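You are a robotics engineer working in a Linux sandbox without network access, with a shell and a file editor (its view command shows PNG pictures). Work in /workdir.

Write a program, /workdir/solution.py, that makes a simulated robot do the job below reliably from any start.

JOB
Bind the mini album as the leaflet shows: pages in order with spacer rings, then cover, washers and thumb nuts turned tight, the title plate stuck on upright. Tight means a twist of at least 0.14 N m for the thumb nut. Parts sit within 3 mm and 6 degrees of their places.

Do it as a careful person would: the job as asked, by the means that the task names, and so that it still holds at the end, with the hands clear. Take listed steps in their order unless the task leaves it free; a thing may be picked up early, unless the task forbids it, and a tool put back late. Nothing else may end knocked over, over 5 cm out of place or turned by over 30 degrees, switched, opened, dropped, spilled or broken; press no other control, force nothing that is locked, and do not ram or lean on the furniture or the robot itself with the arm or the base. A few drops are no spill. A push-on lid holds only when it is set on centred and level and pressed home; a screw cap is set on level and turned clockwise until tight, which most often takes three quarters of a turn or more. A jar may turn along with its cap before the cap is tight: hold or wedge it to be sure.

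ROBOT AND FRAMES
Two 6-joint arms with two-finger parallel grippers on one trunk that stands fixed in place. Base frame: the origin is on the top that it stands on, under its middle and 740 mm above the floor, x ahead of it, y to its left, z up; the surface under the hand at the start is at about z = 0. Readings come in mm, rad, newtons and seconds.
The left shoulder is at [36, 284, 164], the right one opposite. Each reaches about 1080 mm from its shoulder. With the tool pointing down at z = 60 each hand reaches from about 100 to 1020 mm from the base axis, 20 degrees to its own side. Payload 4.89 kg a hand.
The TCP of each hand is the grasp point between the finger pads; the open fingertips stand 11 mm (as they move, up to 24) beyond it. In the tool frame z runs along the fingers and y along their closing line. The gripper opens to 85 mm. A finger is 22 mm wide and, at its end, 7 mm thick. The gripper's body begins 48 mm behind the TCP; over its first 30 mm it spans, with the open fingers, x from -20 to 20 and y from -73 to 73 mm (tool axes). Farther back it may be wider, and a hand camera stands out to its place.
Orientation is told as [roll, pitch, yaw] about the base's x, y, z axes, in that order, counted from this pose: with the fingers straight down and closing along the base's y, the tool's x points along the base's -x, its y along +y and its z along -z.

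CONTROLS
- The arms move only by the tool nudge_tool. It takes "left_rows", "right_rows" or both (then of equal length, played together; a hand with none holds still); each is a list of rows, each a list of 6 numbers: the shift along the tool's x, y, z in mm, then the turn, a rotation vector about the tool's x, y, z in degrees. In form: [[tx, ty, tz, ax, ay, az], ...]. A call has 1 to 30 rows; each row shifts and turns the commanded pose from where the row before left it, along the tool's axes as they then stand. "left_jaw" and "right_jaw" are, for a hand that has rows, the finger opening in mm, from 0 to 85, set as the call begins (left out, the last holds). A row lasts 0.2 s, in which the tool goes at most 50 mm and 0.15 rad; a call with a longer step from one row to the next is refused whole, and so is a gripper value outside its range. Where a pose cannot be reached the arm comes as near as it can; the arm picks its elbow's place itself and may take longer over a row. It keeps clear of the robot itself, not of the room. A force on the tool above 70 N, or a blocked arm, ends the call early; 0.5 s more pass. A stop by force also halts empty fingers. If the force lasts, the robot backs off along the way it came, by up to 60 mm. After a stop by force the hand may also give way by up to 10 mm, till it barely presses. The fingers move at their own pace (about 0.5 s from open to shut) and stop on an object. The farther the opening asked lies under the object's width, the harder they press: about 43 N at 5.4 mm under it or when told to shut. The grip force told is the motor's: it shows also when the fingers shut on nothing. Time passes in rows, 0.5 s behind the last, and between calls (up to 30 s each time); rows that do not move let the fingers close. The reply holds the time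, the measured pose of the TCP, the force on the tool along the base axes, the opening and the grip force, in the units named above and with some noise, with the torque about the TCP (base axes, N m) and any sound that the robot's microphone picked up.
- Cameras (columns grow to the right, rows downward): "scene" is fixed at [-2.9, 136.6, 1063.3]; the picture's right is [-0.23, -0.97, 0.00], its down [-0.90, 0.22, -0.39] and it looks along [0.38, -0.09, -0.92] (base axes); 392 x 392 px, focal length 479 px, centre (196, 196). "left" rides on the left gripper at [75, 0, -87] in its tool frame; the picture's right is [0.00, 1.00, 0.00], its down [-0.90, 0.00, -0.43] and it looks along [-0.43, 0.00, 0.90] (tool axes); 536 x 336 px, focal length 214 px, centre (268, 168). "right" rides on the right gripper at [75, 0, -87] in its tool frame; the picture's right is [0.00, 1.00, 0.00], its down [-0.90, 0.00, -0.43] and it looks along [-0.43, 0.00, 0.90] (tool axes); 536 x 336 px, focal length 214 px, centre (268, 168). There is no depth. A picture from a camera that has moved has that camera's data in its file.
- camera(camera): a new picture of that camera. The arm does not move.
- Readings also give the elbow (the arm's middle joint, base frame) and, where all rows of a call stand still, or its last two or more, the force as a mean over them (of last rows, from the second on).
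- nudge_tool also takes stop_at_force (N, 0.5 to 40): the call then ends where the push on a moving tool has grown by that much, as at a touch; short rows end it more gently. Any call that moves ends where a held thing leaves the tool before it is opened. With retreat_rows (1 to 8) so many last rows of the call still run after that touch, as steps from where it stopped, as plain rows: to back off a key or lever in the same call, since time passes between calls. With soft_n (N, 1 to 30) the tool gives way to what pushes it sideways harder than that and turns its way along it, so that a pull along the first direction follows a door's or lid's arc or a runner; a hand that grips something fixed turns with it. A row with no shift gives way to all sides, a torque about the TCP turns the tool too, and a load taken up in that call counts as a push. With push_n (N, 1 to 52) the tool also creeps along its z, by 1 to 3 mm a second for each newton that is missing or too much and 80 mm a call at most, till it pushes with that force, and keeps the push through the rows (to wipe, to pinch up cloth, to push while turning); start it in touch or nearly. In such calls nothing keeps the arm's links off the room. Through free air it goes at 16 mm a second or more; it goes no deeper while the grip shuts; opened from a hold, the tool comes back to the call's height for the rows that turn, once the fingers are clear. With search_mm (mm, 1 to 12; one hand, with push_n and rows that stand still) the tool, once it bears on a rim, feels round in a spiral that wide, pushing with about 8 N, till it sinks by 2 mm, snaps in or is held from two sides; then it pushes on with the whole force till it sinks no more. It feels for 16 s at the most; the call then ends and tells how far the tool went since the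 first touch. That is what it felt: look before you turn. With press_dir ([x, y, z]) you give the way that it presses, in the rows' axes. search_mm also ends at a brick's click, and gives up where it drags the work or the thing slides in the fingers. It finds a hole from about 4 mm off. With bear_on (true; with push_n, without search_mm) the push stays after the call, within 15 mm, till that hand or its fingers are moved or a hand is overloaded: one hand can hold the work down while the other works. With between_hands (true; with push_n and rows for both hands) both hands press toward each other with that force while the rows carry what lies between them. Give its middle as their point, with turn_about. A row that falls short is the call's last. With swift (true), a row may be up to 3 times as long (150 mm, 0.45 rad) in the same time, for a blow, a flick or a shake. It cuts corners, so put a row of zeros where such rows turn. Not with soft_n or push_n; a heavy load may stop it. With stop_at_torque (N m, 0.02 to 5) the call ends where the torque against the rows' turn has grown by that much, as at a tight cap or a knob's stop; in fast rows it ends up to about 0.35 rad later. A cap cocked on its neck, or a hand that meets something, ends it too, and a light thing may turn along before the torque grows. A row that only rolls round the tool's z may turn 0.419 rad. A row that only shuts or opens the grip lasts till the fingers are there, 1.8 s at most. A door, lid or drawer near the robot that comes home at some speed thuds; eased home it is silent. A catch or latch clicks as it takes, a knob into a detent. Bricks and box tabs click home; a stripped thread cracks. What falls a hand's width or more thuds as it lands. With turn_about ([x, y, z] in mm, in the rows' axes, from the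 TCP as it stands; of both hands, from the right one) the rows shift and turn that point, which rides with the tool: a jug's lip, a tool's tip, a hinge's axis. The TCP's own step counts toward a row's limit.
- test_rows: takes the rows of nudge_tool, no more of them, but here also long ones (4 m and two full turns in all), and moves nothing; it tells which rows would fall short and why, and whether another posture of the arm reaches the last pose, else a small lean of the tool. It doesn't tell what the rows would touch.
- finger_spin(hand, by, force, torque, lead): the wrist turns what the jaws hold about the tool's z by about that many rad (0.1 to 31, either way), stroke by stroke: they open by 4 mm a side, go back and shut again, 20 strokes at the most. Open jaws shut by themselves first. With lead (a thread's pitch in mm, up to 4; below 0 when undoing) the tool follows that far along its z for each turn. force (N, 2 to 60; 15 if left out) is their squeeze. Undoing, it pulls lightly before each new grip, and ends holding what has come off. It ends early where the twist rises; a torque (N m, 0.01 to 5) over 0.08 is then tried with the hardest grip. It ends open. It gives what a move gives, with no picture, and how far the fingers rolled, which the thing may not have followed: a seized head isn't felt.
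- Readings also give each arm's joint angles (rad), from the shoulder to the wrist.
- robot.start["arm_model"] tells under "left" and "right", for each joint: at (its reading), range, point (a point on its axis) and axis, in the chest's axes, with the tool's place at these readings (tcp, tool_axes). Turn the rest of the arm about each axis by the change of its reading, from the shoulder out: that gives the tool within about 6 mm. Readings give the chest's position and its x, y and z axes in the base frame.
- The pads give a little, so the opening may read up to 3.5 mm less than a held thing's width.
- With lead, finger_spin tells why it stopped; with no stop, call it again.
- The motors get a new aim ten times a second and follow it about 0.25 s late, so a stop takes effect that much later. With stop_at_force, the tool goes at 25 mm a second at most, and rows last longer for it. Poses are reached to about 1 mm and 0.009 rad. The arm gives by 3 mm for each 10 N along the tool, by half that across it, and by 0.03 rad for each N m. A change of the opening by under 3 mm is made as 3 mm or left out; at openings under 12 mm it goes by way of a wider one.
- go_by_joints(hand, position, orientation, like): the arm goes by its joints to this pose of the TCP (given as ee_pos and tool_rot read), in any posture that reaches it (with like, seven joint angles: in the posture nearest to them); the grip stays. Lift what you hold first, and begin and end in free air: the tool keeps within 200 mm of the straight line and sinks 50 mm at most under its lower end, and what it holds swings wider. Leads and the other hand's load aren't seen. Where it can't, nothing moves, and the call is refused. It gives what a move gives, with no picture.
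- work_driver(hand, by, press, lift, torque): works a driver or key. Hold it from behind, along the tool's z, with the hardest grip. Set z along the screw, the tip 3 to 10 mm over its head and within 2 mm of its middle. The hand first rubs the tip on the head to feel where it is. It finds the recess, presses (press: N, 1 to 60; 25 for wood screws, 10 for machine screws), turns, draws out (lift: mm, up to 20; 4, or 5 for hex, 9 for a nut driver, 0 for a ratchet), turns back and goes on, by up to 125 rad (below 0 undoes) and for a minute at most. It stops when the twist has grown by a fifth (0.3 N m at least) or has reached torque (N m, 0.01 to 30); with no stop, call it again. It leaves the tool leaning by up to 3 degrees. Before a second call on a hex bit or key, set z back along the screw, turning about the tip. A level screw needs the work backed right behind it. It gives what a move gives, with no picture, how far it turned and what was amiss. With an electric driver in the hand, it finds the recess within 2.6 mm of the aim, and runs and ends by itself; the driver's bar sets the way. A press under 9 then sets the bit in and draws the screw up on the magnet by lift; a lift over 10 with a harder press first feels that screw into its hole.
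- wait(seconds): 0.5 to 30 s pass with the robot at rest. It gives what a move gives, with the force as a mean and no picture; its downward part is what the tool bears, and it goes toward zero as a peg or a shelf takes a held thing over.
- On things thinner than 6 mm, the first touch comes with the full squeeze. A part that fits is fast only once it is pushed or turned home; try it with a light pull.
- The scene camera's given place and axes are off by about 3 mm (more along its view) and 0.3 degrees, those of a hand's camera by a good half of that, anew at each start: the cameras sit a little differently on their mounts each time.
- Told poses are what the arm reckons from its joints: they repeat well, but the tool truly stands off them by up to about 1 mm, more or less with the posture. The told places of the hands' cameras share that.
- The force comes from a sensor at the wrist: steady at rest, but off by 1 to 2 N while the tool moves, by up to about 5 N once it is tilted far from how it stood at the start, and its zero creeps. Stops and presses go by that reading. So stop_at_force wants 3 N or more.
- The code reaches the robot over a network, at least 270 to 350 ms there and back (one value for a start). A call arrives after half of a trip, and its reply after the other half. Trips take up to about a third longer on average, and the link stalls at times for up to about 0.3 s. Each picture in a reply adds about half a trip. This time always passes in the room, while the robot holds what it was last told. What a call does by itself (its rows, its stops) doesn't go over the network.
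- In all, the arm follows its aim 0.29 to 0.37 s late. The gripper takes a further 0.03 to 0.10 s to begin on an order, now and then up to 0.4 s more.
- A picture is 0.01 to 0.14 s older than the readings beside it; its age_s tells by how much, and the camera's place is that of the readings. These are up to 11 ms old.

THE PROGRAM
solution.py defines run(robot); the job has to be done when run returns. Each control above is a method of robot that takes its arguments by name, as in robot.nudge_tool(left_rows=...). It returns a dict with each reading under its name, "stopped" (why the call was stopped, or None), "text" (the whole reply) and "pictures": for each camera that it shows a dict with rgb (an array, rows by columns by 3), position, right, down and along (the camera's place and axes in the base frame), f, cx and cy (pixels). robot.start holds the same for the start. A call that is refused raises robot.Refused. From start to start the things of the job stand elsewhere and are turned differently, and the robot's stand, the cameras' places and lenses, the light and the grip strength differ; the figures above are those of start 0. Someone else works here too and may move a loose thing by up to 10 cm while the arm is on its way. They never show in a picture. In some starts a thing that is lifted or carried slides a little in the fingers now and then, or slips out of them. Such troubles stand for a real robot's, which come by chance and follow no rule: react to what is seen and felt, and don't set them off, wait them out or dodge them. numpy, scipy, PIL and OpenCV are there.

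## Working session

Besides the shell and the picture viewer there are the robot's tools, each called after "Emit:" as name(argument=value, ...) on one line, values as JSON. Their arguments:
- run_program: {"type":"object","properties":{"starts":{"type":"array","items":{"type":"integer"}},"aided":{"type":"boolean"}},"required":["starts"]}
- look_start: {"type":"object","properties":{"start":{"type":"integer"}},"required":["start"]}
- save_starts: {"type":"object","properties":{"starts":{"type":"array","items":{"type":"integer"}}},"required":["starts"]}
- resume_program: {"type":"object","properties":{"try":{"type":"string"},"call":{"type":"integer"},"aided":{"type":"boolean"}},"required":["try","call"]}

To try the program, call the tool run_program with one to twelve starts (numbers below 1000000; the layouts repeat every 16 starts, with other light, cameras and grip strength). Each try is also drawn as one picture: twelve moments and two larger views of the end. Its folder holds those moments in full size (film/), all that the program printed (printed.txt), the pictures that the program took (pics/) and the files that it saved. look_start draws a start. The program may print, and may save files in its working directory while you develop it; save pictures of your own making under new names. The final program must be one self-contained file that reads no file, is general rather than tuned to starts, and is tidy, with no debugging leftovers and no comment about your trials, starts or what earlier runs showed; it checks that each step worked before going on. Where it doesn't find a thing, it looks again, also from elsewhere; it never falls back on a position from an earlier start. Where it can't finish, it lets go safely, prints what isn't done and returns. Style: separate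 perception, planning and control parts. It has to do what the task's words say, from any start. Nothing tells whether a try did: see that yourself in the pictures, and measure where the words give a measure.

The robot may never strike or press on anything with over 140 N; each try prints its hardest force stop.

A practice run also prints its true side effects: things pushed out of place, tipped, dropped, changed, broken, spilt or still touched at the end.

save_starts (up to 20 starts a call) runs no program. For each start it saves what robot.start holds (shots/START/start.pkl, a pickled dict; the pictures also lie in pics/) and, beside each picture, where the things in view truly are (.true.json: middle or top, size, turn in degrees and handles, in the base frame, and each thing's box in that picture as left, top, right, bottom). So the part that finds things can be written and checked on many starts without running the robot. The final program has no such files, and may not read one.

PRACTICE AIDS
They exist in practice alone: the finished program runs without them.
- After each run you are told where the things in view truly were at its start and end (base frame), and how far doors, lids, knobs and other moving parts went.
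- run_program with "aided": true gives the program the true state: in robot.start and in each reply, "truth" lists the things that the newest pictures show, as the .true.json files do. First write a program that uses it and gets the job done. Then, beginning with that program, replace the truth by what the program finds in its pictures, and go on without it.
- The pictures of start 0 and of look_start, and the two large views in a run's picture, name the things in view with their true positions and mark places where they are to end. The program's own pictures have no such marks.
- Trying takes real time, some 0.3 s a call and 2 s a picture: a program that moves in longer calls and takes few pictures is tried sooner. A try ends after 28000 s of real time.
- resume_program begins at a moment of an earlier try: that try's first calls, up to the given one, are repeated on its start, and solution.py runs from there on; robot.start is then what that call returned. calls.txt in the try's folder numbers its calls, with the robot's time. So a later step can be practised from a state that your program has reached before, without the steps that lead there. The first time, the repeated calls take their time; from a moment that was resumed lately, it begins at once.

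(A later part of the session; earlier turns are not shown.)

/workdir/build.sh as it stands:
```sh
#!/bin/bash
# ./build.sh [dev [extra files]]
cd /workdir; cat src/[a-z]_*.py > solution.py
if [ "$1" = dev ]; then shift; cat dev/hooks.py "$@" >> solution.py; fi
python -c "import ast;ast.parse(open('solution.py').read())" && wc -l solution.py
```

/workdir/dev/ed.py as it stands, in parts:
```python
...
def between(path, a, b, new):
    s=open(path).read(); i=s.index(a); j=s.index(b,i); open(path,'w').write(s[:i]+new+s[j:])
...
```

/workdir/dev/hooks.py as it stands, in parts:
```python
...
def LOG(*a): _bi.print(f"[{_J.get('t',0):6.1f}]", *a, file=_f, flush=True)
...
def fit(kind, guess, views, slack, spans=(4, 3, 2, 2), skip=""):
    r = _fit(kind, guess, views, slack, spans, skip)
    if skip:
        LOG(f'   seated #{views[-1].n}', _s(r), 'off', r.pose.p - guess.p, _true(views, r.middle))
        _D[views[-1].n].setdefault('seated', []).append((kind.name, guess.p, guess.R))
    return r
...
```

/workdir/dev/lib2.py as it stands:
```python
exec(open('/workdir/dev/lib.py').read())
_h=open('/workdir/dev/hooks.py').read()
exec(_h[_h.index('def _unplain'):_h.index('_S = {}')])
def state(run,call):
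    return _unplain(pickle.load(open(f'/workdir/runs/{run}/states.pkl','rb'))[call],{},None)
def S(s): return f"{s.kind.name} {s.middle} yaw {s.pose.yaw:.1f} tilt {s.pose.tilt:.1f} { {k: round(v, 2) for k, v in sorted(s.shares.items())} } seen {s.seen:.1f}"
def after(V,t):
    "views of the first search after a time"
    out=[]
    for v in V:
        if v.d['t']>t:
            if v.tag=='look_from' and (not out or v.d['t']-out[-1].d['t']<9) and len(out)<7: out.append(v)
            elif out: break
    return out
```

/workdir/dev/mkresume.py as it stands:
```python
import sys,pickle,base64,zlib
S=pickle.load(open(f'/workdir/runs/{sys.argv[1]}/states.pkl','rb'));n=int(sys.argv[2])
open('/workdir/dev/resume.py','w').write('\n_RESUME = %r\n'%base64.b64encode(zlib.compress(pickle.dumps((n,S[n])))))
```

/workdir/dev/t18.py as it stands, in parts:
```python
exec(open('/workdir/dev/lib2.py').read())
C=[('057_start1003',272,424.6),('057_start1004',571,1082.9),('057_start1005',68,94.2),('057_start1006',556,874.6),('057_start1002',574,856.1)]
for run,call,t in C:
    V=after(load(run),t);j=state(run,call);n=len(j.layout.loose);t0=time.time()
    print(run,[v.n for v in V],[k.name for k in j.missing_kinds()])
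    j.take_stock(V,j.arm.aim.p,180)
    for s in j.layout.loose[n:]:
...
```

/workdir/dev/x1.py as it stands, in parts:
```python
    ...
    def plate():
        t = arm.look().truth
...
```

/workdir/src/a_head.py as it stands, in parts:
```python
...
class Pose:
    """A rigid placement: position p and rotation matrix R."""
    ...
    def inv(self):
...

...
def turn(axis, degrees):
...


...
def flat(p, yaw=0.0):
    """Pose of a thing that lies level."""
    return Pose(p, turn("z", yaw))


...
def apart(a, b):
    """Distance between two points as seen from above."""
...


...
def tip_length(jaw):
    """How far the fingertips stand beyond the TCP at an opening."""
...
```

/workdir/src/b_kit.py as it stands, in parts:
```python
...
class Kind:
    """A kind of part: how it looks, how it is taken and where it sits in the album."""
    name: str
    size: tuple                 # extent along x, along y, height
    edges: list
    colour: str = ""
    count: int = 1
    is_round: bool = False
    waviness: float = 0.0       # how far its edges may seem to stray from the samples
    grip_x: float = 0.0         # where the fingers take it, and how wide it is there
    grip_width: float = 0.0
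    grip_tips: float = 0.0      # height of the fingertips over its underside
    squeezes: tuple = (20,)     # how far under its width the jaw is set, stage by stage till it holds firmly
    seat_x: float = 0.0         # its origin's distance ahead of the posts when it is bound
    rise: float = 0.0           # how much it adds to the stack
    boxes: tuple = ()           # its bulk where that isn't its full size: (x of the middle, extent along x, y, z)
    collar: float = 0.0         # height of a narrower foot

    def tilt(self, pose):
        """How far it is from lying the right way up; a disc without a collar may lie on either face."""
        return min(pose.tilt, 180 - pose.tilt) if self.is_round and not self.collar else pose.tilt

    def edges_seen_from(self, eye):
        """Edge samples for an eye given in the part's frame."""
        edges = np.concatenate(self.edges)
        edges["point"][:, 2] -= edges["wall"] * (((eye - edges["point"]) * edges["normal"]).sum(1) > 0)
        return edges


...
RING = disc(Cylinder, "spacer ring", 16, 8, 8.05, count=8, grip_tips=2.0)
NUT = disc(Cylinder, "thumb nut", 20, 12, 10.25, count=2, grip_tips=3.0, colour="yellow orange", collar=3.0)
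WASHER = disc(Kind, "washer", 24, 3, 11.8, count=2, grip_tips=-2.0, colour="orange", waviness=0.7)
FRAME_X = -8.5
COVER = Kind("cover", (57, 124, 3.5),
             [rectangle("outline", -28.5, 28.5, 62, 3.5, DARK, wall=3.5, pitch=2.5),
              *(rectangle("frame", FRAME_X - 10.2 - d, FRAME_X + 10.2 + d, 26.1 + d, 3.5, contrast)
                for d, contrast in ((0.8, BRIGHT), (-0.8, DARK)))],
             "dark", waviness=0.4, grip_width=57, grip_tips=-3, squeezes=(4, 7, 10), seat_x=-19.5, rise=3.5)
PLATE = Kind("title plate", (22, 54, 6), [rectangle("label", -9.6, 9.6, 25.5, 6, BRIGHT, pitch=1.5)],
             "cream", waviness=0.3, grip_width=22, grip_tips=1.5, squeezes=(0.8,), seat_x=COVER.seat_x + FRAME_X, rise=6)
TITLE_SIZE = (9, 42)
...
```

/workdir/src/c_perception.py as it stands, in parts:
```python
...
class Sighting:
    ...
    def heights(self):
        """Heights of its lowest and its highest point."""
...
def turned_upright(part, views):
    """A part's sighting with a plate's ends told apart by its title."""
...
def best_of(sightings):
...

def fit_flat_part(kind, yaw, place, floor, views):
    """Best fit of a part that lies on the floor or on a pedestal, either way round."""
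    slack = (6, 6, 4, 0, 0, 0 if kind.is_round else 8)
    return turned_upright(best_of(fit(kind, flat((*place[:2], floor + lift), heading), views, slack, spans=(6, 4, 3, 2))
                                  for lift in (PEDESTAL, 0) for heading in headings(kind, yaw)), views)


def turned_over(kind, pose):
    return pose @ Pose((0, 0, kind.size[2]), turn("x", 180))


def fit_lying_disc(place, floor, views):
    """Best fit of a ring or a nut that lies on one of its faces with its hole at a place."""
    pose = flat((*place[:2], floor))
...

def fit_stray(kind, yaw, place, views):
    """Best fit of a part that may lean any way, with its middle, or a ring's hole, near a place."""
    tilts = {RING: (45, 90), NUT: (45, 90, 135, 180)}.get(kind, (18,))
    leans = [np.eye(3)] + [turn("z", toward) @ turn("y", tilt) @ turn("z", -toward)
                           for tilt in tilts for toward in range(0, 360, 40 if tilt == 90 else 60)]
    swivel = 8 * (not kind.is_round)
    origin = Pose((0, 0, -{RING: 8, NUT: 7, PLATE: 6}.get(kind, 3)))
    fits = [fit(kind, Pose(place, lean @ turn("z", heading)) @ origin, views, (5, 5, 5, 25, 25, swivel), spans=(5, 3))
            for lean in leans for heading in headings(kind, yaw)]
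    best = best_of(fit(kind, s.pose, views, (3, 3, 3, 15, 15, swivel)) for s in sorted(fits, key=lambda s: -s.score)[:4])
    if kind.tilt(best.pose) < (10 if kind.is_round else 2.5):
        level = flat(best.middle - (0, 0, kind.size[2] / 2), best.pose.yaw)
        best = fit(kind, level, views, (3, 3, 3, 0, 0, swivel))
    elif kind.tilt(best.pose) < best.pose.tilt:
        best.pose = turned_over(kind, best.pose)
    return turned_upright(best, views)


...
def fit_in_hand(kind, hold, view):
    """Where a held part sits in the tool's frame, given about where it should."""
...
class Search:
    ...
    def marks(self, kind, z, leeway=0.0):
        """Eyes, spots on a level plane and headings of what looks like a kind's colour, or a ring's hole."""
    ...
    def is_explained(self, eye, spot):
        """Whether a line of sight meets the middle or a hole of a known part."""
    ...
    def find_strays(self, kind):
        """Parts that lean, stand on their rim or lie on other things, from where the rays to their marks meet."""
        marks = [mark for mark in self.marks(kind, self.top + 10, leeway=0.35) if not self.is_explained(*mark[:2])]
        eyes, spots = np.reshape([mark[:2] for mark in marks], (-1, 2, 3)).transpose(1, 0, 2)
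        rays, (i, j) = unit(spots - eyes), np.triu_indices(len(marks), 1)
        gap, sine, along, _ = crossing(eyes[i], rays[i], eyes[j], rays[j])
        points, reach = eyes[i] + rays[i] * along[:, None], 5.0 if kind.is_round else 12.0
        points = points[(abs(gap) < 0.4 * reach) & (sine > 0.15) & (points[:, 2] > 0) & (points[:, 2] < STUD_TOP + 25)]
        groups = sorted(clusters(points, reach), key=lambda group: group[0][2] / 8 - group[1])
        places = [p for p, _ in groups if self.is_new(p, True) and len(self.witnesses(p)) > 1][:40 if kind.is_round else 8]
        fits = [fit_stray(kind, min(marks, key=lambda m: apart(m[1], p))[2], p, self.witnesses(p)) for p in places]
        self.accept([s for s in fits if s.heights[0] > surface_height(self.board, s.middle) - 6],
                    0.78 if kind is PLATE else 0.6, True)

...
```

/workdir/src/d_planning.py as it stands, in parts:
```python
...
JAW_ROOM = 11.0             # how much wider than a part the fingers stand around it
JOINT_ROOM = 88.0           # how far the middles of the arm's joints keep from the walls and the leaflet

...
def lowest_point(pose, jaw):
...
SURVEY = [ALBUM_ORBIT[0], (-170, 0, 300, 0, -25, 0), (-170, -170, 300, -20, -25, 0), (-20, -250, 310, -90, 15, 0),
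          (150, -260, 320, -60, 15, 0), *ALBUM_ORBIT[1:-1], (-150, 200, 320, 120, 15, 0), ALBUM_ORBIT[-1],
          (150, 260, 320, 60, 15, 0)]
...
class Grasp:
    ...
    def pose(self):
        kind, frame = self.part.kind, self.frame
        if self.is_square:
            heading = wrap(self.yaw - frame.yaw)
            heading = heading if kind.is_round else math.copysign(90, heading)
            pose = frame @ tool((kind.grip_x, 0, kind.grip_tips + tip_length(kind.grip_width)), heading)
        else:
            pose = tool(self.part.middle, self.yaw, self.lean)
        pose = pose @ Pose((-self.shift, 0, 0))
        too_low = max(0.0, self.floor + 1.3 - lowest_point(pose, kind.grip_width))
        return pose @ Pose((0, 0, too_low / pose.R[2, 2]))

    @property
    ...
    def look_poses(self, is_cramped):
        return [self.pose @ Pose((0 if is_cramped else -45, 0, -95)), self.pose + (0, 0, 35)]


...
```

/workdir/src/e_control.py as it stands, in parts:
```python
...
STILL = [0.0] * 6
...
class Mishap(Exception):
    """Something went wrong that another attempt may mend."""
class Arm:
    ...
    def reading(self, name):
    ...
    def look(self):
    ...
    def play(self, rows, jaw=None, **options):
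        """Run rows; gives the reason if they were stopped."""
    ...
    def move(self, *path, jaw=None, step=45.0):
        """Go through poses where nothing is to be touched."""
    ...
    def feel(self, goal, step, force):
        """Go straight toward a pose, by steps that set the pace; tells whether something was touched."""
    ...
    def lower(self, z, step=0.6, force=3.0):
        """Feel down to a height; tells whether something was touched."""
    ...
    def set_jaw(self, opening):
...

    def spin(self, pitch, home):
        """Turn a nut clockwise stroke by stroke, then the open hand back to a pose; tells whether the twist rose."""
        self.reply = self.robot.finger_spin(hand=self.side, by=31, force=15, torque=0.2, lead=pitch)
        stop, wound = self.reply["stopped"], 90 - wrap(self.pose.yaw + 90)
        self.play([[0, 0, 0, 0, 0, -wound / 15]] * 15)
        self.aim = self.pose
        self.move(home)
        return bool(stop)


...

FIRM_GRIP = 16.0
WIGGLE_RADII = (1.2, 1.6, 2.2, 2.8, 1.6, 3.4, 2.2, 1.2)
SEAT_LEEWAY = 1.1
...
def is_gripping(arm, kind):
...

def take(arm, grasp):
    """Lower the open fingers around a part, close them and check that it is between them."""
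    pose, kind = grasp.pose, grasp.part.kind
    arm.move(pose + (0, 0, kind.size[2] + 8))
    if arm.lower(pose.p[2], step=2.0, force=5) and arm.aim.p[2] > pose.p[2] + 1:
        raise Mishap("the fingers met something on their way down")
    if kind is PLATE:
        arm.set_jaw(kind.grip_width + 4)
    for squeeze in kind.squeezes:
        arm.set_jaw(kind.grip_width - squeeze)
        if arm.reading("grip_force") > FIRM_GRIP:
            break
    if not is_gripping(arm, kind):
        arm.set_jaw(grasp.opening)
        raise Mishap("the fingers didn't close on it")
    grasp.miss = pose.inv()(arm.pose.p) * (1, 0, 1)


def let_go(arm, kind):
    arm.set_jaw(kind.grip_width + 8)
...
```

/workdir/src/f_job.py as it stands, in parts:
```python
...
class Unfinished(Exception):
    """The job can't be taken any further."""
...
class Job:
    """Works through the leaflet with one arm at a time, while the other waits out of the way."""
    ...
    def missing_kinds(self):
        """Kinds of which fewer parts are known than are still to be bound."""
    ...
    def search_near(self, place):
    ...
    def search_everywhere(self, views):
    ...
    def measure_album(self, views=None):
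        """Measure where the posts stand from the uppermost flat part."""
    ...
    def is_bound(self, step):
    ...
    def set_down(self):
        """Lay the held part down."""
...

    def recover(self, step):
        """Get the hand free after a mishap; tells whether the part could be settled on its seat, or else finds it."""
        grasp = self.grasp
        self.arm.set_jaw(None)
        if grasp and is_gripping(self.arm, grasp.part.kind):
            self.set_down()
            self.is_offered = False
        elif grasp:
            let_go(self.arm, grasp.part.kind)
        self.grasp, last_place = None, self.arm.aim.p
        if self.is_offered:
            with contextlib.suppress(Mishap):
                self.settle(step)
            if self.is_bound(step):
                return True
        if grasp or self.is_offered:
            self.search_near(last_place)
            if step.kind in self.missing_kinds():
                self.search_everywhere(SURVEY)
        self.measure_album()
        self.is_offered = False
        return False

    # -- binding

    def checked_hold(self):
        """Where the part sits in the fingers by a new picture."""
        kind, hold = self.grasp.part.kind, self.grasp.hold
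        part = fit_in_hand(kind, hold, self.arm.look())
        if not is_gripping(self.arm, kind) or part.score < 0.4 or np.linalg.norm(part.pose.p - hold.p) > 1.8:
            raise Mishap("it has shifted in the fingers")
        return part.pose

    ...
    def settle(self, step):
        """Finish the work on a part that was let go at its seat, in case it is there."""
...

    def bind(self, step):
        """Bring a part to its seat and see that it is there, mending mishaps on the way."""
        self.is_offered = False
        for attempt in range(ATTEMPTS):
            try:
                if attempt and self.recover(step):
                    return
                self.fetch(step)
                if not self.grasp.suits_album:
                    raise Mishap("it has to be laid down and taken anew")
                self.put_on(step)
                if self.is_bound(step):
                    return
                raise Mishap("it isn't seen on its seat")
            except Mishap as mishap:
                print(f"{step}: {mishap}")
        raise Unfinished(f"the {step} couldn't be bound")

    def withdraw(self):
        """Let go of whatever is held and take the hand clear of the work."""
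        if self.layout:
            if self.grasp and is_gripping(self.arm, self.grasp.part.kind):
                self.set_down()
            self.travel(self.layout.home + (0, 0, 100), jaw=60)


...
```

```bash
cd /workdir && cp -r src src_057 && cat > dev/p1.py <<'EOF'
import sys; sys.path.insert(0,'dev'); from ed import *
# --- kit
sub(K,'''    squeezes: tuple = (20,)     # how far under its width the jaw is set, stage by stage till it holds firmly
''','''    squeezes: tuple = (20,)     # how far under its width the jaw is set, stage by stage till the grip is firm
    firm_grip: float = 16.0
''')
sub(K,'''"cream", waviness=0.3, grip_width=22, grip_tips=1.5, squeezes=(0.8,), seat_x=COVER.seat_x + FRAME_X, rise=6)''',
'''"cream", waviness=0.3, grip_width=22, grip_tips=1.5, squeezes=(0.8, 1.0, 1.2, 1.4), firm_grip=0.9,
             seat_x=COVER.seat_x + FRAME_X, rise=6)''')
# --- perception
between(V,'def fit_flat_part(','def turned_over(','''def fit_flat_part(kind, yaw, place, floor, views):
    """Best fit of a part that lies on the floor or on a pedestal, either way round, or else leans there."""
    slack = (6, 6, 4, 0, 0, 0 if kind.is_round else 8)
    level = best_of(fit(kind, flat((*place[:2], floor + lift), heading), views, slack, spans=(6, 4, 3, 2))
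                    for lift in (PEDESTAL, 0) for heading in headings(kind, yaw))
    if 0.5 < level.score < 0.85 and len(views) > 1:
        leaning = fit_stray(kind, yaw, level.middle, views)
        if leaning.score > max(level.score + 0.08, 0.75):
            return leaning
    return turned_upright(level, views)


''')
between(V,'def fit_stray(','    best = best_of(fit(kind, s.pose','''def attitudes(kind, yaw):
    """The ways to try that a part may lean."""
    if not kind.is_round:
        return [turn("z", heading) @ turn("x", along) @ turn("y", across)
                for heading in headings(kind, yaw) for along in range(-30, 31, 15) for across in range(-60, 61, 20)]
    tilts = {RING: (45, 90), NUT: (45, 90, 135, 180), WASHER: (18, 45)}[kind]
    return [np.eye(3)] + [turn("z", toward) @ turn("y", tilt) @ turn("z", -toward)
                          for tilt in tilts for toward in range(0, 360, 40 if tilt == 90 else 60)]


def fit_stray(kind, yaw, place, views):
    """Best fit of a part that may lean any way, with its middle, or a ring's hole, near a place."""
    swivel, spans = (0, (5, 3)) if kind.is_round else (8, (9, 6, 4))
    origin = Pose((0, 0, -{RING: 8, NUT: 7, PLATE: 6}.get(kind, 3)))
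    fits = [fit(kind, Pose(place, R) @ origin, views, (5, 5, 5, 25, 25, swivel), spans) for R in attitudes(kind, yaw)]
''')
sub(V,'''        marks = [mark for mark in self.marks(kind, self.top + 10, leeway=0.35) if not self.is_explained(*mark[:2])]
''','''        marks = [mark for like in ([NUT, RING] if kind is NUT else [kind])
                 for mark in self.marks(like, self.top + 10, leeway=0.35) if not self.is_explained(*mark[:2])]
''')
# --- planning
sub(P,'''        too_low = max(0.0, self.floor + 1.3 - lowest_point(pose, kind.grip_width))
        return pose @ Pose((0, 0, too_low / pose.R[2, 2]))
''','''        too_low = max(0.0, self.floor + TIP_ROOM - lowest_point(pose, kind.grip_width))
        return pose @ Pose((0, 0, too_low / pose.R[2, 2]))

    def backed_off(self, distance):
        return self.pose @ Pose((0, 0, -distance)) if self.is_square else self.pose + (0, 0, distance)

    @property
    def is_grazing(self):
        """Whether the part is so thin and lies so low that the fingertips have to graze what it lies on."""
        kind = self.part.kind
        return kind.grip_tips < 0 and lowest_point(self.pose, kind.grip_width) < self.floor + TIP_ROOM + 0.1
''')
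sub(P,'self.pose + (0, 0, 35)]','self.backed_off(35)]')
sub(P,'''JOINT_ROOM =''','''TIP_ROOM = 1.3              # how far the fingertips keep over the floor
JOINT_ROOM =''')
# --- control
sub(C,'FIRM_GRIP = 16.0\n','')
between(C,'def take(','    if not is_gripping(arm, kind):\n        arm.set_jaw(grasp','''def take(arm, grasp):
    """Lower the open fingers around a part, close them and check that it is between them."""
    pose, kind = grasp.pose, grasp.part.kind
    arm.move(grasp.backed_off(kind.size[2] + 8))
    if arm.feel(pose, 2.0, 5) and arm.aim.p[2] > pose.p[2] + 1:
        raise Mishap("the fingers met something on their way down")
    if grasp.is_grazing:        # the fingers grow longer as they close
        arm.lower(pose.p[2] - 8)
        arm.move(arm.aim + (0, 0, tip_length(kind.grip_width) - tip_length(grasp.opening) - 0.2))
    for squeeze in kind.squeezes:
        if kind is PLATE:       # the jaw doesn't follow small changes
            arm.set_jaw(kind.grip_width + 4)
        arm.set_jaw(kind.grip_width - squeeze)
        if arm.grip_force(3 if kind is PLATE else 1) > kind.firm_grip:
            break
''')
sub(C,'''    def spin(self, pitch, home):''','''    def grip_force(self, readings):
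        forces = []
        for _ in range(readings):
            self.play([STILL])
            forces.append(self.reading("grip_force"))
        return np.mean(forces)

    def spin(self, pitch, home):''')
# --- job
between(J,'    def recover(self, step):','    # -- binding','''    def is_holding(self):
        """Whether the part is still in the fingers; the opening doesn't tell for the lightly gripped plate."""
        if not self.grasp or not is_gripping(self.arm, self.grasp.part.kind):
            return False
        return (self.grasp.part.kind is not PLATE or self.arm.grip_force(3) > 0.6
                or fit_in_hand(PLATE, self.grasp.hold, self.arm.look()).score > 0.65)

    def recover(self, step):
        """Get the hand free after a mishap; tells whether the part could be settled on its seat, or else finds it."""
        was_taken = bool(self.grasp)
        self.arm.set_jaw(None)
        if self.is_holding():
            self.set_down()
            self.is_offered = False
        elif was_taken:
            let_go(self.arm, step.kind)
        self.grasp, last_place = None, self.arm.aim.p
        if self.is_offered and self.settles(step):
            return True
        if was_taken or self.is_offered:
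            self.search_near(last_place)
            if step.kind in self.missing_kinds():
                if not self.is_offered and apart(last_place, self.album(step.seat.p)) < 30 and self.settles(step):
                    return True
                self.search_everywhere(SURVEY)
        self.measure_album()
        self.is_offered = False
        return False

''')
sub(J,'''    def bind(self, step):''','''    def settles(self, step):
        with contextlib.suppress(Mishap):
            self.settle(step)
        return self.is_bound(step)

    def bind(self, step):''')
sub(J,'''            if self.grasp and is_gripping(self.arm, self.grasp.part.kind):
                self.set_down()
            self.travel''','''            if self.is_holding():
                self.set_down()
            self.travel''')
sub(J,'''        if not is_gripping(self.arm, kind) or part.score < 0.4 or''','''        if not self.is_holding() or part.score < 0.4 or''')
EOF
python dev/p1.py && ./build.sh && python dev/t18.py
```

```text
1770 solution.py
057_start1003 [63, 64, 65, 66, 67, 68, 69] ['yellow page']
    yellow page [321.8   34.67  59.18] yaw 0.5 tilt 47.1 {'hole': 1.0, 'outline': 0.96, 'photo': 0.7} seen 5.0 1.9s [('page', [321.0, 35.0, 58.0], -89.0, 48)]
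    [(90.50856750552441, 0, 0, np.float64(7.999999631407257)), (-89.49143249447557, 0, 0, np.float64(7.999999631407257))]
057_start1004 [124, 125, 126, 127, 128, 129, 130] ['thumb nut']
    thumb nut [318.85 124.95  65.56] yaw -0.0 tilt 0.0 {'hole': 0.98, 'rim': 0.96} seen 4.9 7.5s []
    [(0, 0, 0, np.float64(7.9999998004489585)), (15, 0, 0, np.float64(7.9999998004489585)), (-165, 0, 0, np.float64(7.9999998004489585))]
057_start1005 [20, 21, 22, 23, 24, 25, 26] ['orange page']
    orange page [ 370.67 -172.87   19.9 ] yaw 0.1 tilt 4.7 {'hole': 0.81, 'outline': 1.0, 'photo': 0.8} seen 4.2 1.7s [('page', [369.0, -173.0, 19.0], -90.0, 5)]
    [(90.08369629510128, 0, 0, np.float64(7.99999970868942)), (-89.91630370489875, 0, 0, np.float64(7.99999970868942))]
057_start1006 [115, 116, 117, 118, 119, 120, 121] ['cover']
    cover [393.66 -56.62  17.13] yaw 1.3 tilt 16.5 {'frame': 0.99, 'outline': 0.91} seen 4.4 2.0s [('over', [393.0, -57.0, 18.0], -89.0, 17)]
    [(-88.73703233699078, 0, 0, np.float64(7.999999968912252)), (91.26296766300925, 0, 0, np.float64(7.999999968912252))]
057_start1002 [108, 109, 110, 111, 112, 113, 114] ['washer']
    washer [436.87 180.29   9.88] yaw 0.0 tilt 0.0 {'hole': 1.0, 'rim': 0.94} seen 5.0 0.1s [('sher', [437.0, 180.0, 10.0], -89.0, 0)]
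    [(15, 0, 0, np.float64(7.99999978676961)), (30, 0, 0, np.float64(7.99999978676961)), (45, 0, 0, np.float64(7.99999978676961))]
```

```bash
cd /workdir && cat > dev/upset.py <<'EOF'

_bind0 = Job.bind
_UPSET = True
def _bind1(j, step):
    if globals().pop('_UPSET', False):
        try:
            if not j.recover(step): _bind0(j, step)
        except Mishap as m:
            LOG('first recover', m); _bind0(j, step)
        raise Unfinished('test over: bound')
    return _bind0(j, step)
Job.bind = _bind1
EOF
cat > dev/rs.sh <<'EOF'
#!/bin/bash
# rs.sh RUN CALL [files]
cd /workdir; python dev/mkresume.py $1 $2; shift; shift; ./build.sh dev dev/resume.py "$@"
EOF
chmod +x dev/rs.sh; dev/rs.sh 057_start1003 272 dev/upset.py
```

```text
1912 solution.py
```

Emit:
resume_program(try="057_start1003", call=272, aided=true)

```text
start 1003: the program ran to its end; ended at 513 s after 57 calls; force stops 0; side effects: none; picture: runs/059_start1003/film.png
truly, at the start (base frame, mm): album page middle [320.0, -220.0, 21.0], turned -90.0 degrees; spacer ring middle [146.0, 193.0, 12.0], turned -17.0 degrees; spacer ring middle [317.0, -62.0, 12.0], turned -75.0 degrees; album page middle [215.0, 290.0, 21.0], turned -90.0 degrees; spacer ring middle [236.0, 192.0, 12.0], turned 95.0 degrees; spacer ring middle [337.0, -108.0, 12.0], turned -15.0 degrees; album page middle [420.0, 290.0, 21.0], turned -90.0 degrees; spacer ring middle [298.0, 202.0, 12.0], turned -96.0 degrees; spacer ring middle [492.0, -221.0, 4.0], turned -17.0 degrees; album page middle [215.0, -220.0, 21.0], turned -90.0 degrees; spacer ring middle [153.0, -57.0, 12.0], turned 118.0 degrees; spacer ring middle [346.0, 124.0, 12.0], turned 26.0 degrees; album front cover middle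 [421.0, -220.0, 18.0], turned -90.0 degrees; title plate middle [320.0, 290.0, 19.0], turned -90.0 degrees; flower washer middle [410.0, 160.0, 18.0], turned -90.0 degrees; flower washer middle [410.0, -90.0, 18.0], turned -90.0 degrees
truly, at the end (base frame, mm): album page middle [320.0, 34.0, 17.0], turned -90.0 degrees; spacer ring middle [146.0, 193.0, 12.0], turned -17.0 degrees; album page middle [321.0, 34.0, 28.0], turned -90.0 degrees; spacer ring middle [236.0, 192.0, 12.0], turned 95.0 degrees; album page middle [321.0, 35.0, 39.0], turned -90.0 degrees; spacer ring middle [492.0, -221.0, 4.0], turned -17.0 degrees; album page middle [215.0, -220.0, 21.0], turned -90.0 degrees; spacer ring middle [153.0, -57.0, 12.0], turned 118.0 degrees; album front cover middle [421.0, -220.0, 18.0], turned -90.0 degrees; title plate middle [320.0, 290.0, 19.0], turned -90.0 degrees; flower washer middle [410.0, 160.0, 18.0], turned -90.0 degrees; flower washer middle [410.0, -90.0, 18.0], turned -90.0 degrees; thumb nut middle [420.0, 95.0, 14.0], turned -90.0 degrees; thumb nut middle [140.0, 102.0, 14.0], turned 67.0 degrees; album back cover middle [321.0, 35.0, 40.0], turned -90.0 degrees; album project board middle [305.0, 35.0, 8.0], turned -90.0 degrees
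Stopped: test over: bound
Not done: yellow page at 34 mm; spacer ring on the left post at 36 mm; spacer ring on the right post at 36 mm; purple page at 44 mm; spacer ring on the left post at 47 mm; spacer ring on the right post at 47 mm; cover at 55 mm; washer on the left post at 59 mm; washer on the right post at 59 mm; thumb nut on the left post at 62 mm; thumb nut on the right post at 62 mm; title plate at 59 mm
```

```bash
cd /workdir && cat > dev/last.sh <<'EOF'
#!/bin/bash
cd /workdir; d=$(ls -dt runs/* | head -1); grep -v "seated\|shift [0-9]* \[" $d/log.txt | sed 's/stock \[.*(\([^(]*\)\] missing/stock .. (\1] missing/' | cut -c1-${2:-200} | head -${1:-30}
EOF
chmod +x dev/last.sh; dev/last.sh; dev/rs.sh 057_start1002 574 dev/upset.py
```

```text
[   0.0] == recover call 272 yellow page at 34 mm
[ 459.6] stock .. ('page', 321, 34, 59, 0.87, 47)] missing []
[ 464.7] == bind call 302 yellow page at 34 mm
[ 469.4]    again #9 yellow page [320.99  35.    59.37] yaw 0.9 tilt 48 {'hole': 1.0, 'outline': 1.0, 'photo': 0.94} seen 1.0 moved [-0.9   0.21  0.18] [('page', [321.0, 35.0, 58.0], -89.0, 48)]
[ 471.6]    again #10 yellow page [321.02  35.16  59.3 ] yaw 0.4 tilt 49 {'hole': 1.0, 'outline': 0.88, 'photo': 0.78} seen 1.8 moved [ 0.03  0.16 -0.07] [('page', [321.0, 35.0, 58.0], -89.0, 48)]
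[ 479.0]    took yellow page shift 0 l p[299.4  34.9  70.2] aim[299.42  35.04  70.13] yaw 90.4 F[-0.1, -0.8, 1.7] Tz 0.14 w 24.0 g 34.0 want [299.42  35.04  70.13]
[ 481.9]    inhand #11 yellow page [ 0.4   0.21 -0.  ] -0.15 {'hole': 1.0, 'outline': 0.78, 'photo': 0.82} 0.69 [321.62  34.45  98.33] [('page', [321.0, 34.0, 97.0], -90.0, 1)]
[ 485.4]    weigh -0.2
[ 492.3]    touch to 88.7 l p[315.8  34.7  93.6] aim[315.93  34.74  93.6 ] yaw 89.9 F[0.4, -0.4, 0.5] Tz 0.03 w 24.0 g 33.2
[ 497.2]    push 2.5 l p[316.2  35.   88.1] aim[315.93  34.74  87.47] yaw 89.9 F[-0.9, -0.7, 0.0] Tz 0.01 w 24.0 g 33.8
[ 502.0]    touch to 59.2 l p[315.8  35.3  63.6] aim[315.93  34.74  63.6 ] yaw 89.9 F[-0.2, -0.3, 1.2] Tz 0.03 w 24.0 g 34.0
[ 510.8] >> Stopped: test over: bound
[ 513.2] >> Not done: yellow page at 34 mm; spacer ring on the left post at 36 mm; spacer ring on the right post at 36 mm; purple page at 44 mm; spacer ring on the left post at 47 mm; spacer ring on t
[ 513.2] end, cpu 2.656932147
1912 solution.py
```

Emit:
resume_program(try="057_start1002", call=574, aided=true)

```text
start 1002: the program ran to its end; ended at 941 s after 59 calls; force stops 0; side effects: none; picture: runs/060_start1002/film.png
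truly, at the start (base frame, mm): album page middle [370.0, -170.0, 21.0], turned -90.0 degrees; spacer ring middle [200.0, 131.0, 12.0], turned 75.0 degrees; album page middle [265.0, 340.0, 21.0], turned -90.0 degrees; spacer ring middle [390.0, -80.0, 12.0], turned 72.0 degrees; album page middle [470.0, 340.0, 21.0], turned -90.0 degrees; spacer ring middle [368.0, 262.0, 12.0], turned -67.0 degrees; album page middle [265.0, -170.0, 21.0], turned -90.0 degrees; spacer ring middle [210.0, 79.0, 12.0], turned 86.0 degrees; spacer ring middle [233.0, 119.0, 12.0], turned 168.0 degrees; album front cover middle [471.0, -170.0, 18.0], turned -90.0 degrees; title plate middle [370.0, 340.0, 19.0], turned -90.0 degrees; flower washer middle [460.0, 210.0, 18.0], turned -90.0 degrees; flower washer middle [460.0, -40.0, 18.0], turned -90.0 degrees; thumb nut middle [470.0, 145.0, 14.0], turned -90.0 degrees; thumb nut middle [273.0, -76.0, 14.0], turned 144.0 degrees; album leaflet middle [616.0, 85.0, 133.0], turned -90.0 degrees
truly, at the end (base frame, mm): album page middle [370.0, 86.0, 17.0], turned -90.0 degrees; album page middle [371.0, 86.0, 28.0], turned -90.0 degrees; album page middle [371.0, 86.0, 39.0], turned -90.0 degrees; album page middle [371.0, 86.0, 50.0], turned -90.0 degrees; album front cover middle [371.0, 86.0, 57.0], turned -90.0 degrees; title plate middle [370.0, 340.0, 19.0], turned -90.0 degrees; flower washer middle [391.0, 128.0, 60.0], turned -90.0 degrees; flower washer middle [460.0, -40.0, 18.0], turned -90.0 degrees; thumb nut middle [470.0, 145.0, 14.0], turned -90.0 degrees; thumb nut middle [273.0, -76.0, 14.0], turned 144.0 degrees; album back cover middle [371.0, 86.0, 40.0], turned -90.0 degrees; album project board middle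 [355.0, 85.0, 8.0], turned -90.0 degrees; album leaflet middle [616.0, 85.0, 133.0], turned -90.0 degrees
Stopped: test over: bound
Not done: washer on the left post at 59 mm; washer on the right post at 59 mm; thumb nut on the left post at 62 mm; thumb nut on the right post at 62 mm; title plate at 59 mm
```

```bash
cd /workdir && dev/last.sh; dev/rs.sh 057_start1006 556 dev/upset.py
```

```text
[   0.0] == recover call 574 washer on the left post at 59 mm
[ 890.1] stock .. ('sher', 436, 180, 10, 0.96, 0)] missing []
[ 893.8] == bind call 604 washer on the left post at 59 mm
[ 896.8]    again #9 washer [436.89 180.3   10.33] yaw 0.0 tilt 0 {'hole': 1.0, 'rim': 0.91} seen 1.0 moved [0.02 0.03 0.08] [('sher', [437.0, 180.0, 10.0], -89.0, 0)]
[ 899.0]    again #10 washer [436.8  180.21  10.41] yaw 0.0 tilt 0 {'hole': 1.0, 'rim': 0.86} seen 2.0 moved [-0.09 -0.09  0.08] [('sher', [437.0, 180.0, 10.0], -89.0, 0)]
[ 905.1]    touch to 25.4 l p[436.8 180.1  30.9] aim[436.8  180.21  30.9 ] yaw 14.9 F[0.7, 0.4, 0.7] Tz 0.01 w 35.4 g 0.1
[ 909.3]    took washer shift 0 l p[436.7 180.1  31.8] aim[436.78 180.19  31.75] yaw 14.9 F[0.6, 0.2, 0.6] Tz 0.0 w 24.8 g 31.0 want [436.8  180.21  33.4 ]
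[ 911.4]    inhand #11 washer [0.55 0.32 0.  ] 0.00 {'rim': 0.59, 'hole': 0.42} 0.77 [390.6  127.91 100.71] [('sher', [391.0, 128.0, 100.0], -89.0, 2)]
[ 915.0]    weigh -1.1
[ 922.9]    touch to 82.3 l p[391.5 127.8  87.1] aim[391.48 127.52  87.1 ] yaw 14.4 F[0.4, 0.2, 1.6] Tz 0.02 w 24.8 g 30.6
[ 927.9]    push 2.5 l p[392.4 127.9  85.9] aim[391.48 127.52  85.28] yaw 14.4 F[-0.5, 0.1, 1.0] Tz 0.01 w 24.8 g 30.8
[ 931.5]    touch to 80.1 l p[391.5 127.7  82.5] aim[391.48 127.52  82.5 ] yaw 14.4 F[-0.8, 0.1, 2.1] Tz 0.01 w 24.8 g 30.5
[ 938.5] >> Stopped: test over: bound
[ 941.0] >> Not done: washer on the left post at 59 mm; washer on the right post at 59 mm; thumb nut on the left post at 62 mm; thumb nut on the right post at 62 mm; title plate at 59 mm
[ 941.0] end, cpu 1.493442158
1912 solution.py
```

Emit:
resume_program(try="057_start1006", call=556, aided=true)

```text
start 1006: the program ran to its end; ended at 1031 s after 100 calls; force stops 0; side effects: none; picture: runs/061_start1006/film.png
truly, at the start (base frame, mm): album page middle [320.0, -170.0, 21.0], turned -90.0 degrees; spacer ring middle [262.0, 176.0, 12.0], turned -121.0 degrees; spacer ring middle [97.0, 23.0, 4.0], turned 7.0 degrees; album page middle [215.0, 340.0, 21.0], turned -90.0 degrees; spacer ring middle [339.0, -80.0, 12.0], turned -57.0 degrees; spacer ring middle [301.0, -13.0, 12.0], turned -23.0 degrees; album page middle [420.0, 340.0, 21.0], turned -90.0 degrees; spacer ring middle [258.0, 11.0, 12.0], turned -109.0 degrees; spacer ring middle [160.0, -195.0, 12.0], turned 47.0 degrees; album page middle [215.0, -170.0, 21.0], turned -90.0 degrees; spacer ring middle [207.0, 86.0, 12.0], turned 122.0 degrees; spacer ring middle [526.0, -171.0, 4.0],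 turned -147.0 degrees; album front cover middle [421.0, -170.0, 18.0], turned -90.0 degrees; title plate middle [320.0, 340.0, 19.0], turned -90.0 degrees; flower washer middle [410.0, 210.0, 18.0], turned -90.0 degrees; flower washer middle [410.0, -40.0, 18.0], turned -90.0 degrees
truly, at the end (base frame, mm): album page middle [320.0, 84.0, 17.0], turned -90.0 degrees; album page middle [321.0, 84.0, 28.0], turned -90.0 degrees; album page middle [321.0, 84.0, 39.0], turned -90.0 degrees; album page middle [321.0, 84.0, 50.0], turned -90.0 degrees; album front cover middle [321.0, 84.0, 57.0], turned -90.0 degrees; title plate middle [320.0, 340.0, 19.0], turned -90.0 degrees; flower washer middle [410.0, 210.0, 18.0], turned -90.0 degrees; flower washer middle [417.0, -40.0, 18.0], turned -90.0 degrees; thumb nut middle [371.0, 187.0, 14.0], turned -19.0 degrees; thumb nut middle [280.0, 264.0, 14.0], turned 84.0 degrees; album back cover middle [321.0, 84.0, 40.0], turned -90.0 degrees; album project board middle [305.0, 85.0, 8.0], turned -90.0 degrees; album leaflet middle [566.0, 85.0, 133.0], turned -90.0 degrees
cover at 55 mm: the fingers didn't close on it
Stopped: test over: bound
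Not done: cover at 55 mm; washer on the left post at 59 mm; washer on the right post at 59 mm; thumb nut on the left post at 62 mm; thumb nut on the right post at 62 mm; title plate at 59 mm
```

```bash
cd /workdir && dev/last.sh 40
```

```text
[   0.0] == recover call 556 cover at 55 mm
[ 911.4] stock .. ('over', 393, -56, 17, 0.95, 16)] missing []
[ 917.0] == bind call 586 cover at 55 mm
[ 921.6]    again #9 cover [393.77 -56.47  16.87] yaw 1.1 tilt 16 {'frame': 1.0, 'outline': 0.92} seen 1.0 moved [ 0.04  0.19 -0.32] [('over', [393.0, -57.0, 18.0], -89.0, 17)]
[ 923.9]    again #10 cover [393.96 -56.44  17.02] yaw 1.2 tilt 17 {'frame': 1.0, 'outline': 0.92} seen 2.0 moved [0.19 0.02 0.15] [('over', [393.0, -57.0, 18.0], -89.0, 17)]
[ 930.5]    touch to 30.6 l p[387.5 -56.3  35.4] aim[387.53 -56.4   35.4 ] yaw -88.7 F[0.2, -0.9, 0.2] Tz 0.04 w 67.2 g 0.1
[ 943.3] >> cover at 55 mm: the fingers didn't close on it
[ 943.3] == recover call 602 cover at 55 mm
[ 977.6] stock .. ('over', 399, -56, 17, 0.96, 9)] missing []
[ 987.8]    again #19 cover [399.27 -56.79  18.19] yaw 1.7 tilt 12 {'frame': 1.0, 'outline': 0.87} seen 1.0 moved [-0.19  0.14  0.33] [('over', [399.0, -57.0, 19.0], -88.0, 10)]
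[ 990.1]    again #20 cover [399.48 -56.94  18.44] yaw 1.8 tilt 11 {'frame': 0.99, 'outline': 0.91} seen 2.0 moved [ 0.21 -0.15  0.25] [('over', [399.0, -57.0, 19.0], -88.0, 10)]
[ 996.6]    touch to 27.8 l p[396.7 -58.4  32.5] aim[396.44 -58.28  32.5 ] yaw -88.7 F[0.6, -0.2, 1.7] Tz 0.03 w 67.2 g 0.3
[1001.4]    took cover shift 0 l p[396.6 -58.4  35.4] aim[396.45 -58.3   35.29] yaw -88.7 F[0.2, -0.1, 0.7] Tz -0.01 w 56.8 g 19.3 want [396.44 -58.28  35.79]
[1003.7]    inhand #21 cover [-0.21  0.01  0.  ] -0.08 {'frame': 1.0, 'outline': 0.97} 0.93 [321.12  83.89 104.42] [('over', [321.0, 84.0, 105.0], -90.0, 0)]
[1007.3]    weigh -0.6
[1018.8]    touch to 71.2 l p[321.2  84.5  74.4] aim[321.39  84.17  74.4 ] yaw -90.0 F[0.4, -0.4, 1.9] Tz 0.0 w 56.8 g 19.7
[1028.0] >> Stopped: test over: bound
[1030.5] >> Not done: cover at 55 mm; washer on the left post at 59 mm; washer on the right post at 59 mm; thumb nut on the left post at 62 mm; thumb nut on the right post at 62 mm; title plate at 59 
[1030.5] end, cpu 5.483660904
```

```bash
cd /workdir && cat > dev/p2.py <<'EOF'
import sys; sys.path.insert(0,'dev'); from ed import *
sub(C,'''    grasp.miss = pose.inv()(arm.pose.p) * (1, 0, 1)
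''','''    grasp.miss = pose.inv()(arm.pose.p) * (1, 0, 1)
    if grasp.is_grazing and grasp.part.is_level:
        grasp.miss[2] = lowest_point(pose, kind.grip_width) - grasp.part.heights[0]
''')
EOF
python dev/p2.py; dev/rs.sh 057_start1001 854
```

```text
1902 solution.py
```

Emit:
resume_program(try="057_start1001", call=854, aided=true)

```text
start 1001: the program ran to its end; ended at 1777 s after 37 calls; force stops 0; side effects: none; picture: runs/062_start1001/film.png
truly, at the start (base frame, mm): album page middle [320.0, -220.0, 21.0], turned -90.0 degrees; album page middle [215.0, 290.0, 21.0], turned -90.0 degrees; album page middle [420.0, 290.0, 21.0], turned -90.0 degrees; spacer ring middle [273.0, -102.0, 12.0], turned -175.0 degrees; album page middle [215.0, -220.0, 21.0], turned -90.0 degrees; spacer ring middle [523.0, 329.0, 4.0], turned -119.0 degrees; album front cover middle [421.0, -220.0, 18.0], turned -90.0 degrees; title plate middle [320.0, 290.0, 19.0], turned -90.0 degrees; flower washer middle [410.0, 160.0, 18.0], turned -90.0 degrees; flower washer middle [410.0, -90.0, 18.0], turned -90.0 degrees; thumb nut middle [420.0, 95.0, 14.0], turned -90.0 degrees; thumb nut middle [500.0, -223.0, 6.0], turned -163.0 degrees; album leaflet middle [566.0, 35.0, 133.0], turned -90.0 degrees; album back cover middle [320.0, 35.0, 40.0], turned -90.0 degrees; album project board middle [305.0, 35.0, 8.0], turned -90.0 degrees; cotton napkin middle [304.0, -438.0, 23.0], its own corners [[310.0, -448.0, 1.0], [264.0, -535.0, 1.0], [329.0, -464.0, 1.0], [351.0, -316.0, 1.0]], 21% lying open
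truly, at the end (base frame, mm): album page middle [319.0, 35.0, 17.0], turned -91.0 degrees; album page middle [320.0, 35.0, 28.0], turned -91.0 degrees; album page middle [320.0, 35.0, 39.0], turned -91.0 degrees; album page middle [320.0, 35.0, 50.0], turned -91.0 degrees; album front cover middle [320.0, 35.0, 57.0], turned -91.0 degrees; title plate middle [311.0, 35.0, 62.0], turned -91.0 degrees; flower washer middle [339.0, -8.0, 60.0], turned -91.0 degrees; flower washer middle [340.0, 77.0, 60.0], turned -91.0 degrees; thumb nut middle [340.0, 77.0, 68.0], turned 180.0 degrees; thumb nut middle [339.0, -7.0, 68.0], turned 80.0 degrees; album back cover middle [320.0, 35.0, 40.0], turned -91.0 degrees; album project board middle [305.0, 35.0, 8.0], turned -90.0 degrees; album leaflet middle [566.0, 35.0, 133.0], turned -90.0 degrees
The album is bound.
```

```bash
cd /workdir && dev/last.sh; grep "jaw" runs/062*/full.txt | head -12 | cut -c1-170; dev/rs.sh 057_start1004 571 dev/upset.py
```

```text
[   0.0] == bind call 854 title plate at 59 mm
[1718.1]    again #0 title plate [319.69 289.55  18.96] yaw 0.2 tilt 0 {'label': 1.0} seen 1.0 moved [ 0.35 -0.12  0.24] [('late', [320.0, 290.0, 19.0], -90.0, 0)]
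[1720.3]    again #1 title plate [319.59 289.5   18.68] yaw 0.2 tilt 0 {'label': 1.0} seen 2.0 moved [-0.09 -0.05 -0.28] [('late', [320.0, 290.0, 19.0], -90.0, 0)]
[1738.0]    took title plate shift 0 l p[319.2 289.7  41. ] aim[319.59 289.5   41.38] yaw 90.1 F[-1.0, -0.7, 0.0] Tz 0.0 w 21.6 g 1.8 want [319.59 289.5   41.38]
[1740.7]    inhand #2 title plate [-0.14  0.11 -0.  ] 0.00 {'label': 1.0} 0.60 [310.89  35.47  99.85] [('late', [311.0, 36.0, 100.0], -91.0, 0)]
[1761.5]    touch to 85.3 l p[313.6  33.9  91. ] aim[313.17  33.98  91.  ] yaw 6.1 F[-1.2, -1.7, 1.7] Tz 0.02 w 0.0 g 17.8
[1767.0]    bear 18.6 l p[313.3  33.6  89.6] aim[313.17  33.98  84.  ] yaw 6.3 F[-3.2, 3.2, 18.6] Tz 0.0 w 0.0 g 17.1
[1774.6] >> bound: title plate at 59 mm
[1777.1] >> The album is bound.
[1777.1] end, cpu 0.614136785
856 1718.1 nudge_ l 19 {'left_jaw': 33.0} [318.6, 335.2, 136.2] [0.002, -0.002, 1.575] [-0.8, -0.9, -0.2] 33.6 0.1 []
858 1720.3 nudge_ l 4 {'left_jaw': 33.0} [318.6, 289.9, 76.4] [0.002, -0.002, 1.573] [-0.3, -1.0, 0.5] 33.6 0.1 []
862 1726.3 nudge_ l 3 {'left_jaw': 26.0} [319.3, 289.7, 41.1] [0.002, -0.002, 1.573] [-1.0, -1.1, 0.4] 25.6 0.0 []
863 1727.8 nudge_ l 3 {'left_jaw': 21.2} [319.2, 289.7, 41.0] [0.002, -0.002, 1.573] [-0.8, -0.8, -0.1] 21.6 0.0 []
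867 1732.9 nudge_ l 3 {'left_jaw': 26.0} [319.2, 289.7, 41.0] [0.002, -0.002, 1.573] [-0.9, -0.6, 0.1] 25.6 0.0 []
868 1734.6 nudge_ l 3 {'left_jaw': 21.0} [319.2, 289.7, 41.0] [0.002, -0.002, 1.573] [-0.9, -0.9, 0.1] 21.6 1.2 []
879 1750.2 nudge_ l 3 {'left_jaw': 30.0} [311.2, 35.1, 83.8] [0.0, 0.0, 1.557] [-0.5, -0.9, 0.1] 30.4 0.0 []
881 1753.3 nudge_ l 3 {'left_jaw': 0.0} [311.0, 35.4, 108.4] [0.0, 0.0, 1.557] [-0.5, -0.6, 0.1] 0.0 17.2 []
882 1757.0 nudge_ l 14 {'left_jaw': 0.0} [313.5, 33.9, 106.8] [0.351, -0.345, -0.017] [-1.4, -0.8, 0.5] 0.0 18.2 []
887 1772.7 nudge_ l 6 {'left_jaw': 70.0} [368.7, 6.2, 134.7] [-0.003, -0.001, -0.014] [-0.8, -0.9, -0.2] 70.8 0.2 []
889 1774.6 nudge_ l 3 {'left_jaw': 70.0} [369.8, 61.6, 134.6] [-0.003, -0.003, -0.014] [-0.8, -0.9, -0.3] 70.8 0.0 []
891 1777.1 nudge_ l 5 {'left_jaw': 60.0} [305.1, 34.6, 269.5] [0.004, 0.003, -0.003] [-1.0, -0.2, -0.2] 59.6 0.1 []
1914 solution.py
```

Emit:
resume_program(try="057_start1004", call=571, aided=true)

```text
start 1004: the program ran to its end; ended at 1348 s after 70 calls; force stops 0; side effects: none; picture: runs/063_start1004/film.png
truly, at the start (base frame, mm): album page middle [320.0, -170.0, 21.0], turned -90.0 degrees; spacer ring middle [395.0, 20.0, 12.0], turned -35.0 degrees; spacer ring middle [281.0, -43.0, 12.0], turned 116.0 degrees; album page middle [215.0, 340.0, 21.0], turned -90.0 degrees; spacer ring middle [298.0, 289.0, 12.0], turned 45.0 degrees; spacer ring middle [253.0, -79.0, 12.0], turned 57.0 degrees; album page middle [420.0, 340.0, 21.0], turned -90.0 degrees; spacer ring middle [184.0, 80.0, 12.0], turned 98.0 degrees; spacer ring middle [311.0, 180.0, 12.0], turned 166.0 degrees; album page middle [215.0, -170.0, 21.0], turned -90.0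 degrees; spacer ring middle [231.0, 49.0, 12.0], turned -127.0 degrees; spacer ring middle [149.0, 177.0, 12.0], turned -132.0 degrees; album front cover middle [421.0, -170.0, 18.0], turned -90.0 degrees; title plate middle [320.0, 340.0, 19.0], turned -90.0 degrees; flower washer middle [410.0, 210.0, 18.0], turned -90.0 degrees; flower washer middle [410.0, -40.0, 18.0], turned -90.0 degrees
truly, at the end (base frame, mm): album page middle [320.0, 86.0, 17.0], turned -91.0 degrees; album page middle [320.0, 86.0, 28.0], turned -91.0 degrees; album page middle [320.0, 86.0, 39.0], turned -91.0 degrees; album page middle [320.0, 86.0, 50.0], turned -91.0 degrees; album front cover middle [321.0, 86.0, 57.0], turned -91.0 degrees; title plate middle [320.0, 341.0, 19.0], turned -90.0 degrees; flower washer middle [340.0, 128.0, 60.0], turned -91.0 degrees; flower washer middle [339.0, 44.0, 60.0], turned -91.0 degrees; thumb nut middle [340.0, 127.0, 68.0], turned 178.0 degrees; thumb nut middle [340.0, 43.0, 68.0], turned 12.0 degrees; album back cover middle [321.0, 86.0, 40.0], turned -91.0 degrees; album project board middle [305.0, 85.0, 8.0], turned -90.0 degrees; album leaflet middle [566.0, 85.0, 133.0], turned -90.0 degrees
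Stopped: test over: bound
Not done: thumb nut on the right post at 62 mm; title plate at 59 mm
```

```bash
cd /workdir && dev/last.sh; dev/rs.sh 057_start1005 68 dev/upset.py
```

```text
[   0.0] == recover call 571 thumb nut on the right post at 62 mm
[1115.9] stock .. (' nut', 318, 125, 65, 0.98, 0)] missing []
[1128.2] == bind call 601 thumb nut on the right post at 62 mm
[1130.9]    again #9 thumb nut [318.62 125.23  65.4 ] yaw -0.0 tilt 0 {'hole': 1.0, 'rim': 1.0} seen 1.0 moved [-0.2   0.21  0.2 ] []
[1132.8]    again #10 thumb nut [318.53 125.3   65.55] yaw -0.0 tilt 0 {'hole': 1.0, 'rim': 1.0} seen 2.0 moved [-0.08  0.07  0.16] []
[1140.5]    took thumb nut shift 0 l p[318.8 125.2  86.8] aim[318.53 125.3   86.85] yaw 0.1 F[1.1, 0.1, 1.1] Tz -0.01 w 20.8 g 22.1 want [318.53 125.3   86.85]
[1142.2]    inhand #11 thumb nut [ 0.21  0.08 -0.  ] 0.00 {'rim': 0.9, 'hole': 1.0} 0.73 [339.22  44.02 100.64] []
[1145.7]    weigh -1.0
[1151.1]    touch to 90.8 l p[339.6  43.8  94.6] aim[339.88  44.    94.6 ] yaw -0.7 F[0.6, 0.3, 1.9] Tz -0.01 w 20.8 g 22.0
[1217.8]    spin False
[1285.3]    spin False
[1315.7]    spin True
[1322.7]    text l p[339.   43.8  90. ] aim[339.29  44.17  89.18] yaw 13.1 F[1.2, -0.1, 1.2] Tz -0.04 w 20.4 g 21.9 ['stopped in row 9 (left hand): the torque grew by the amount asked; the commanded p
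[1324.5]    twist 0.16 True turned 17
[1336.8]    text l p[339.3  43.6  88.8] aim[339.39  44.27  88.88] yaw -22.2 F[1.3, -0.6, 1.5] Tz -0.04 w 20.4 g 21.5 ['stopped in row 27 (left hand): the torque grew by the amount asked; the commanded
[1338.6]    twist 0.25 True turned 52
[1345.3] >> Stopped: test over: bound
[1347.7] >> Not done: thumb nut on the right post at 62 mm; title plate at 59 mm
[1347.7] end, cpu 10.406962064
1914 solution.py
```

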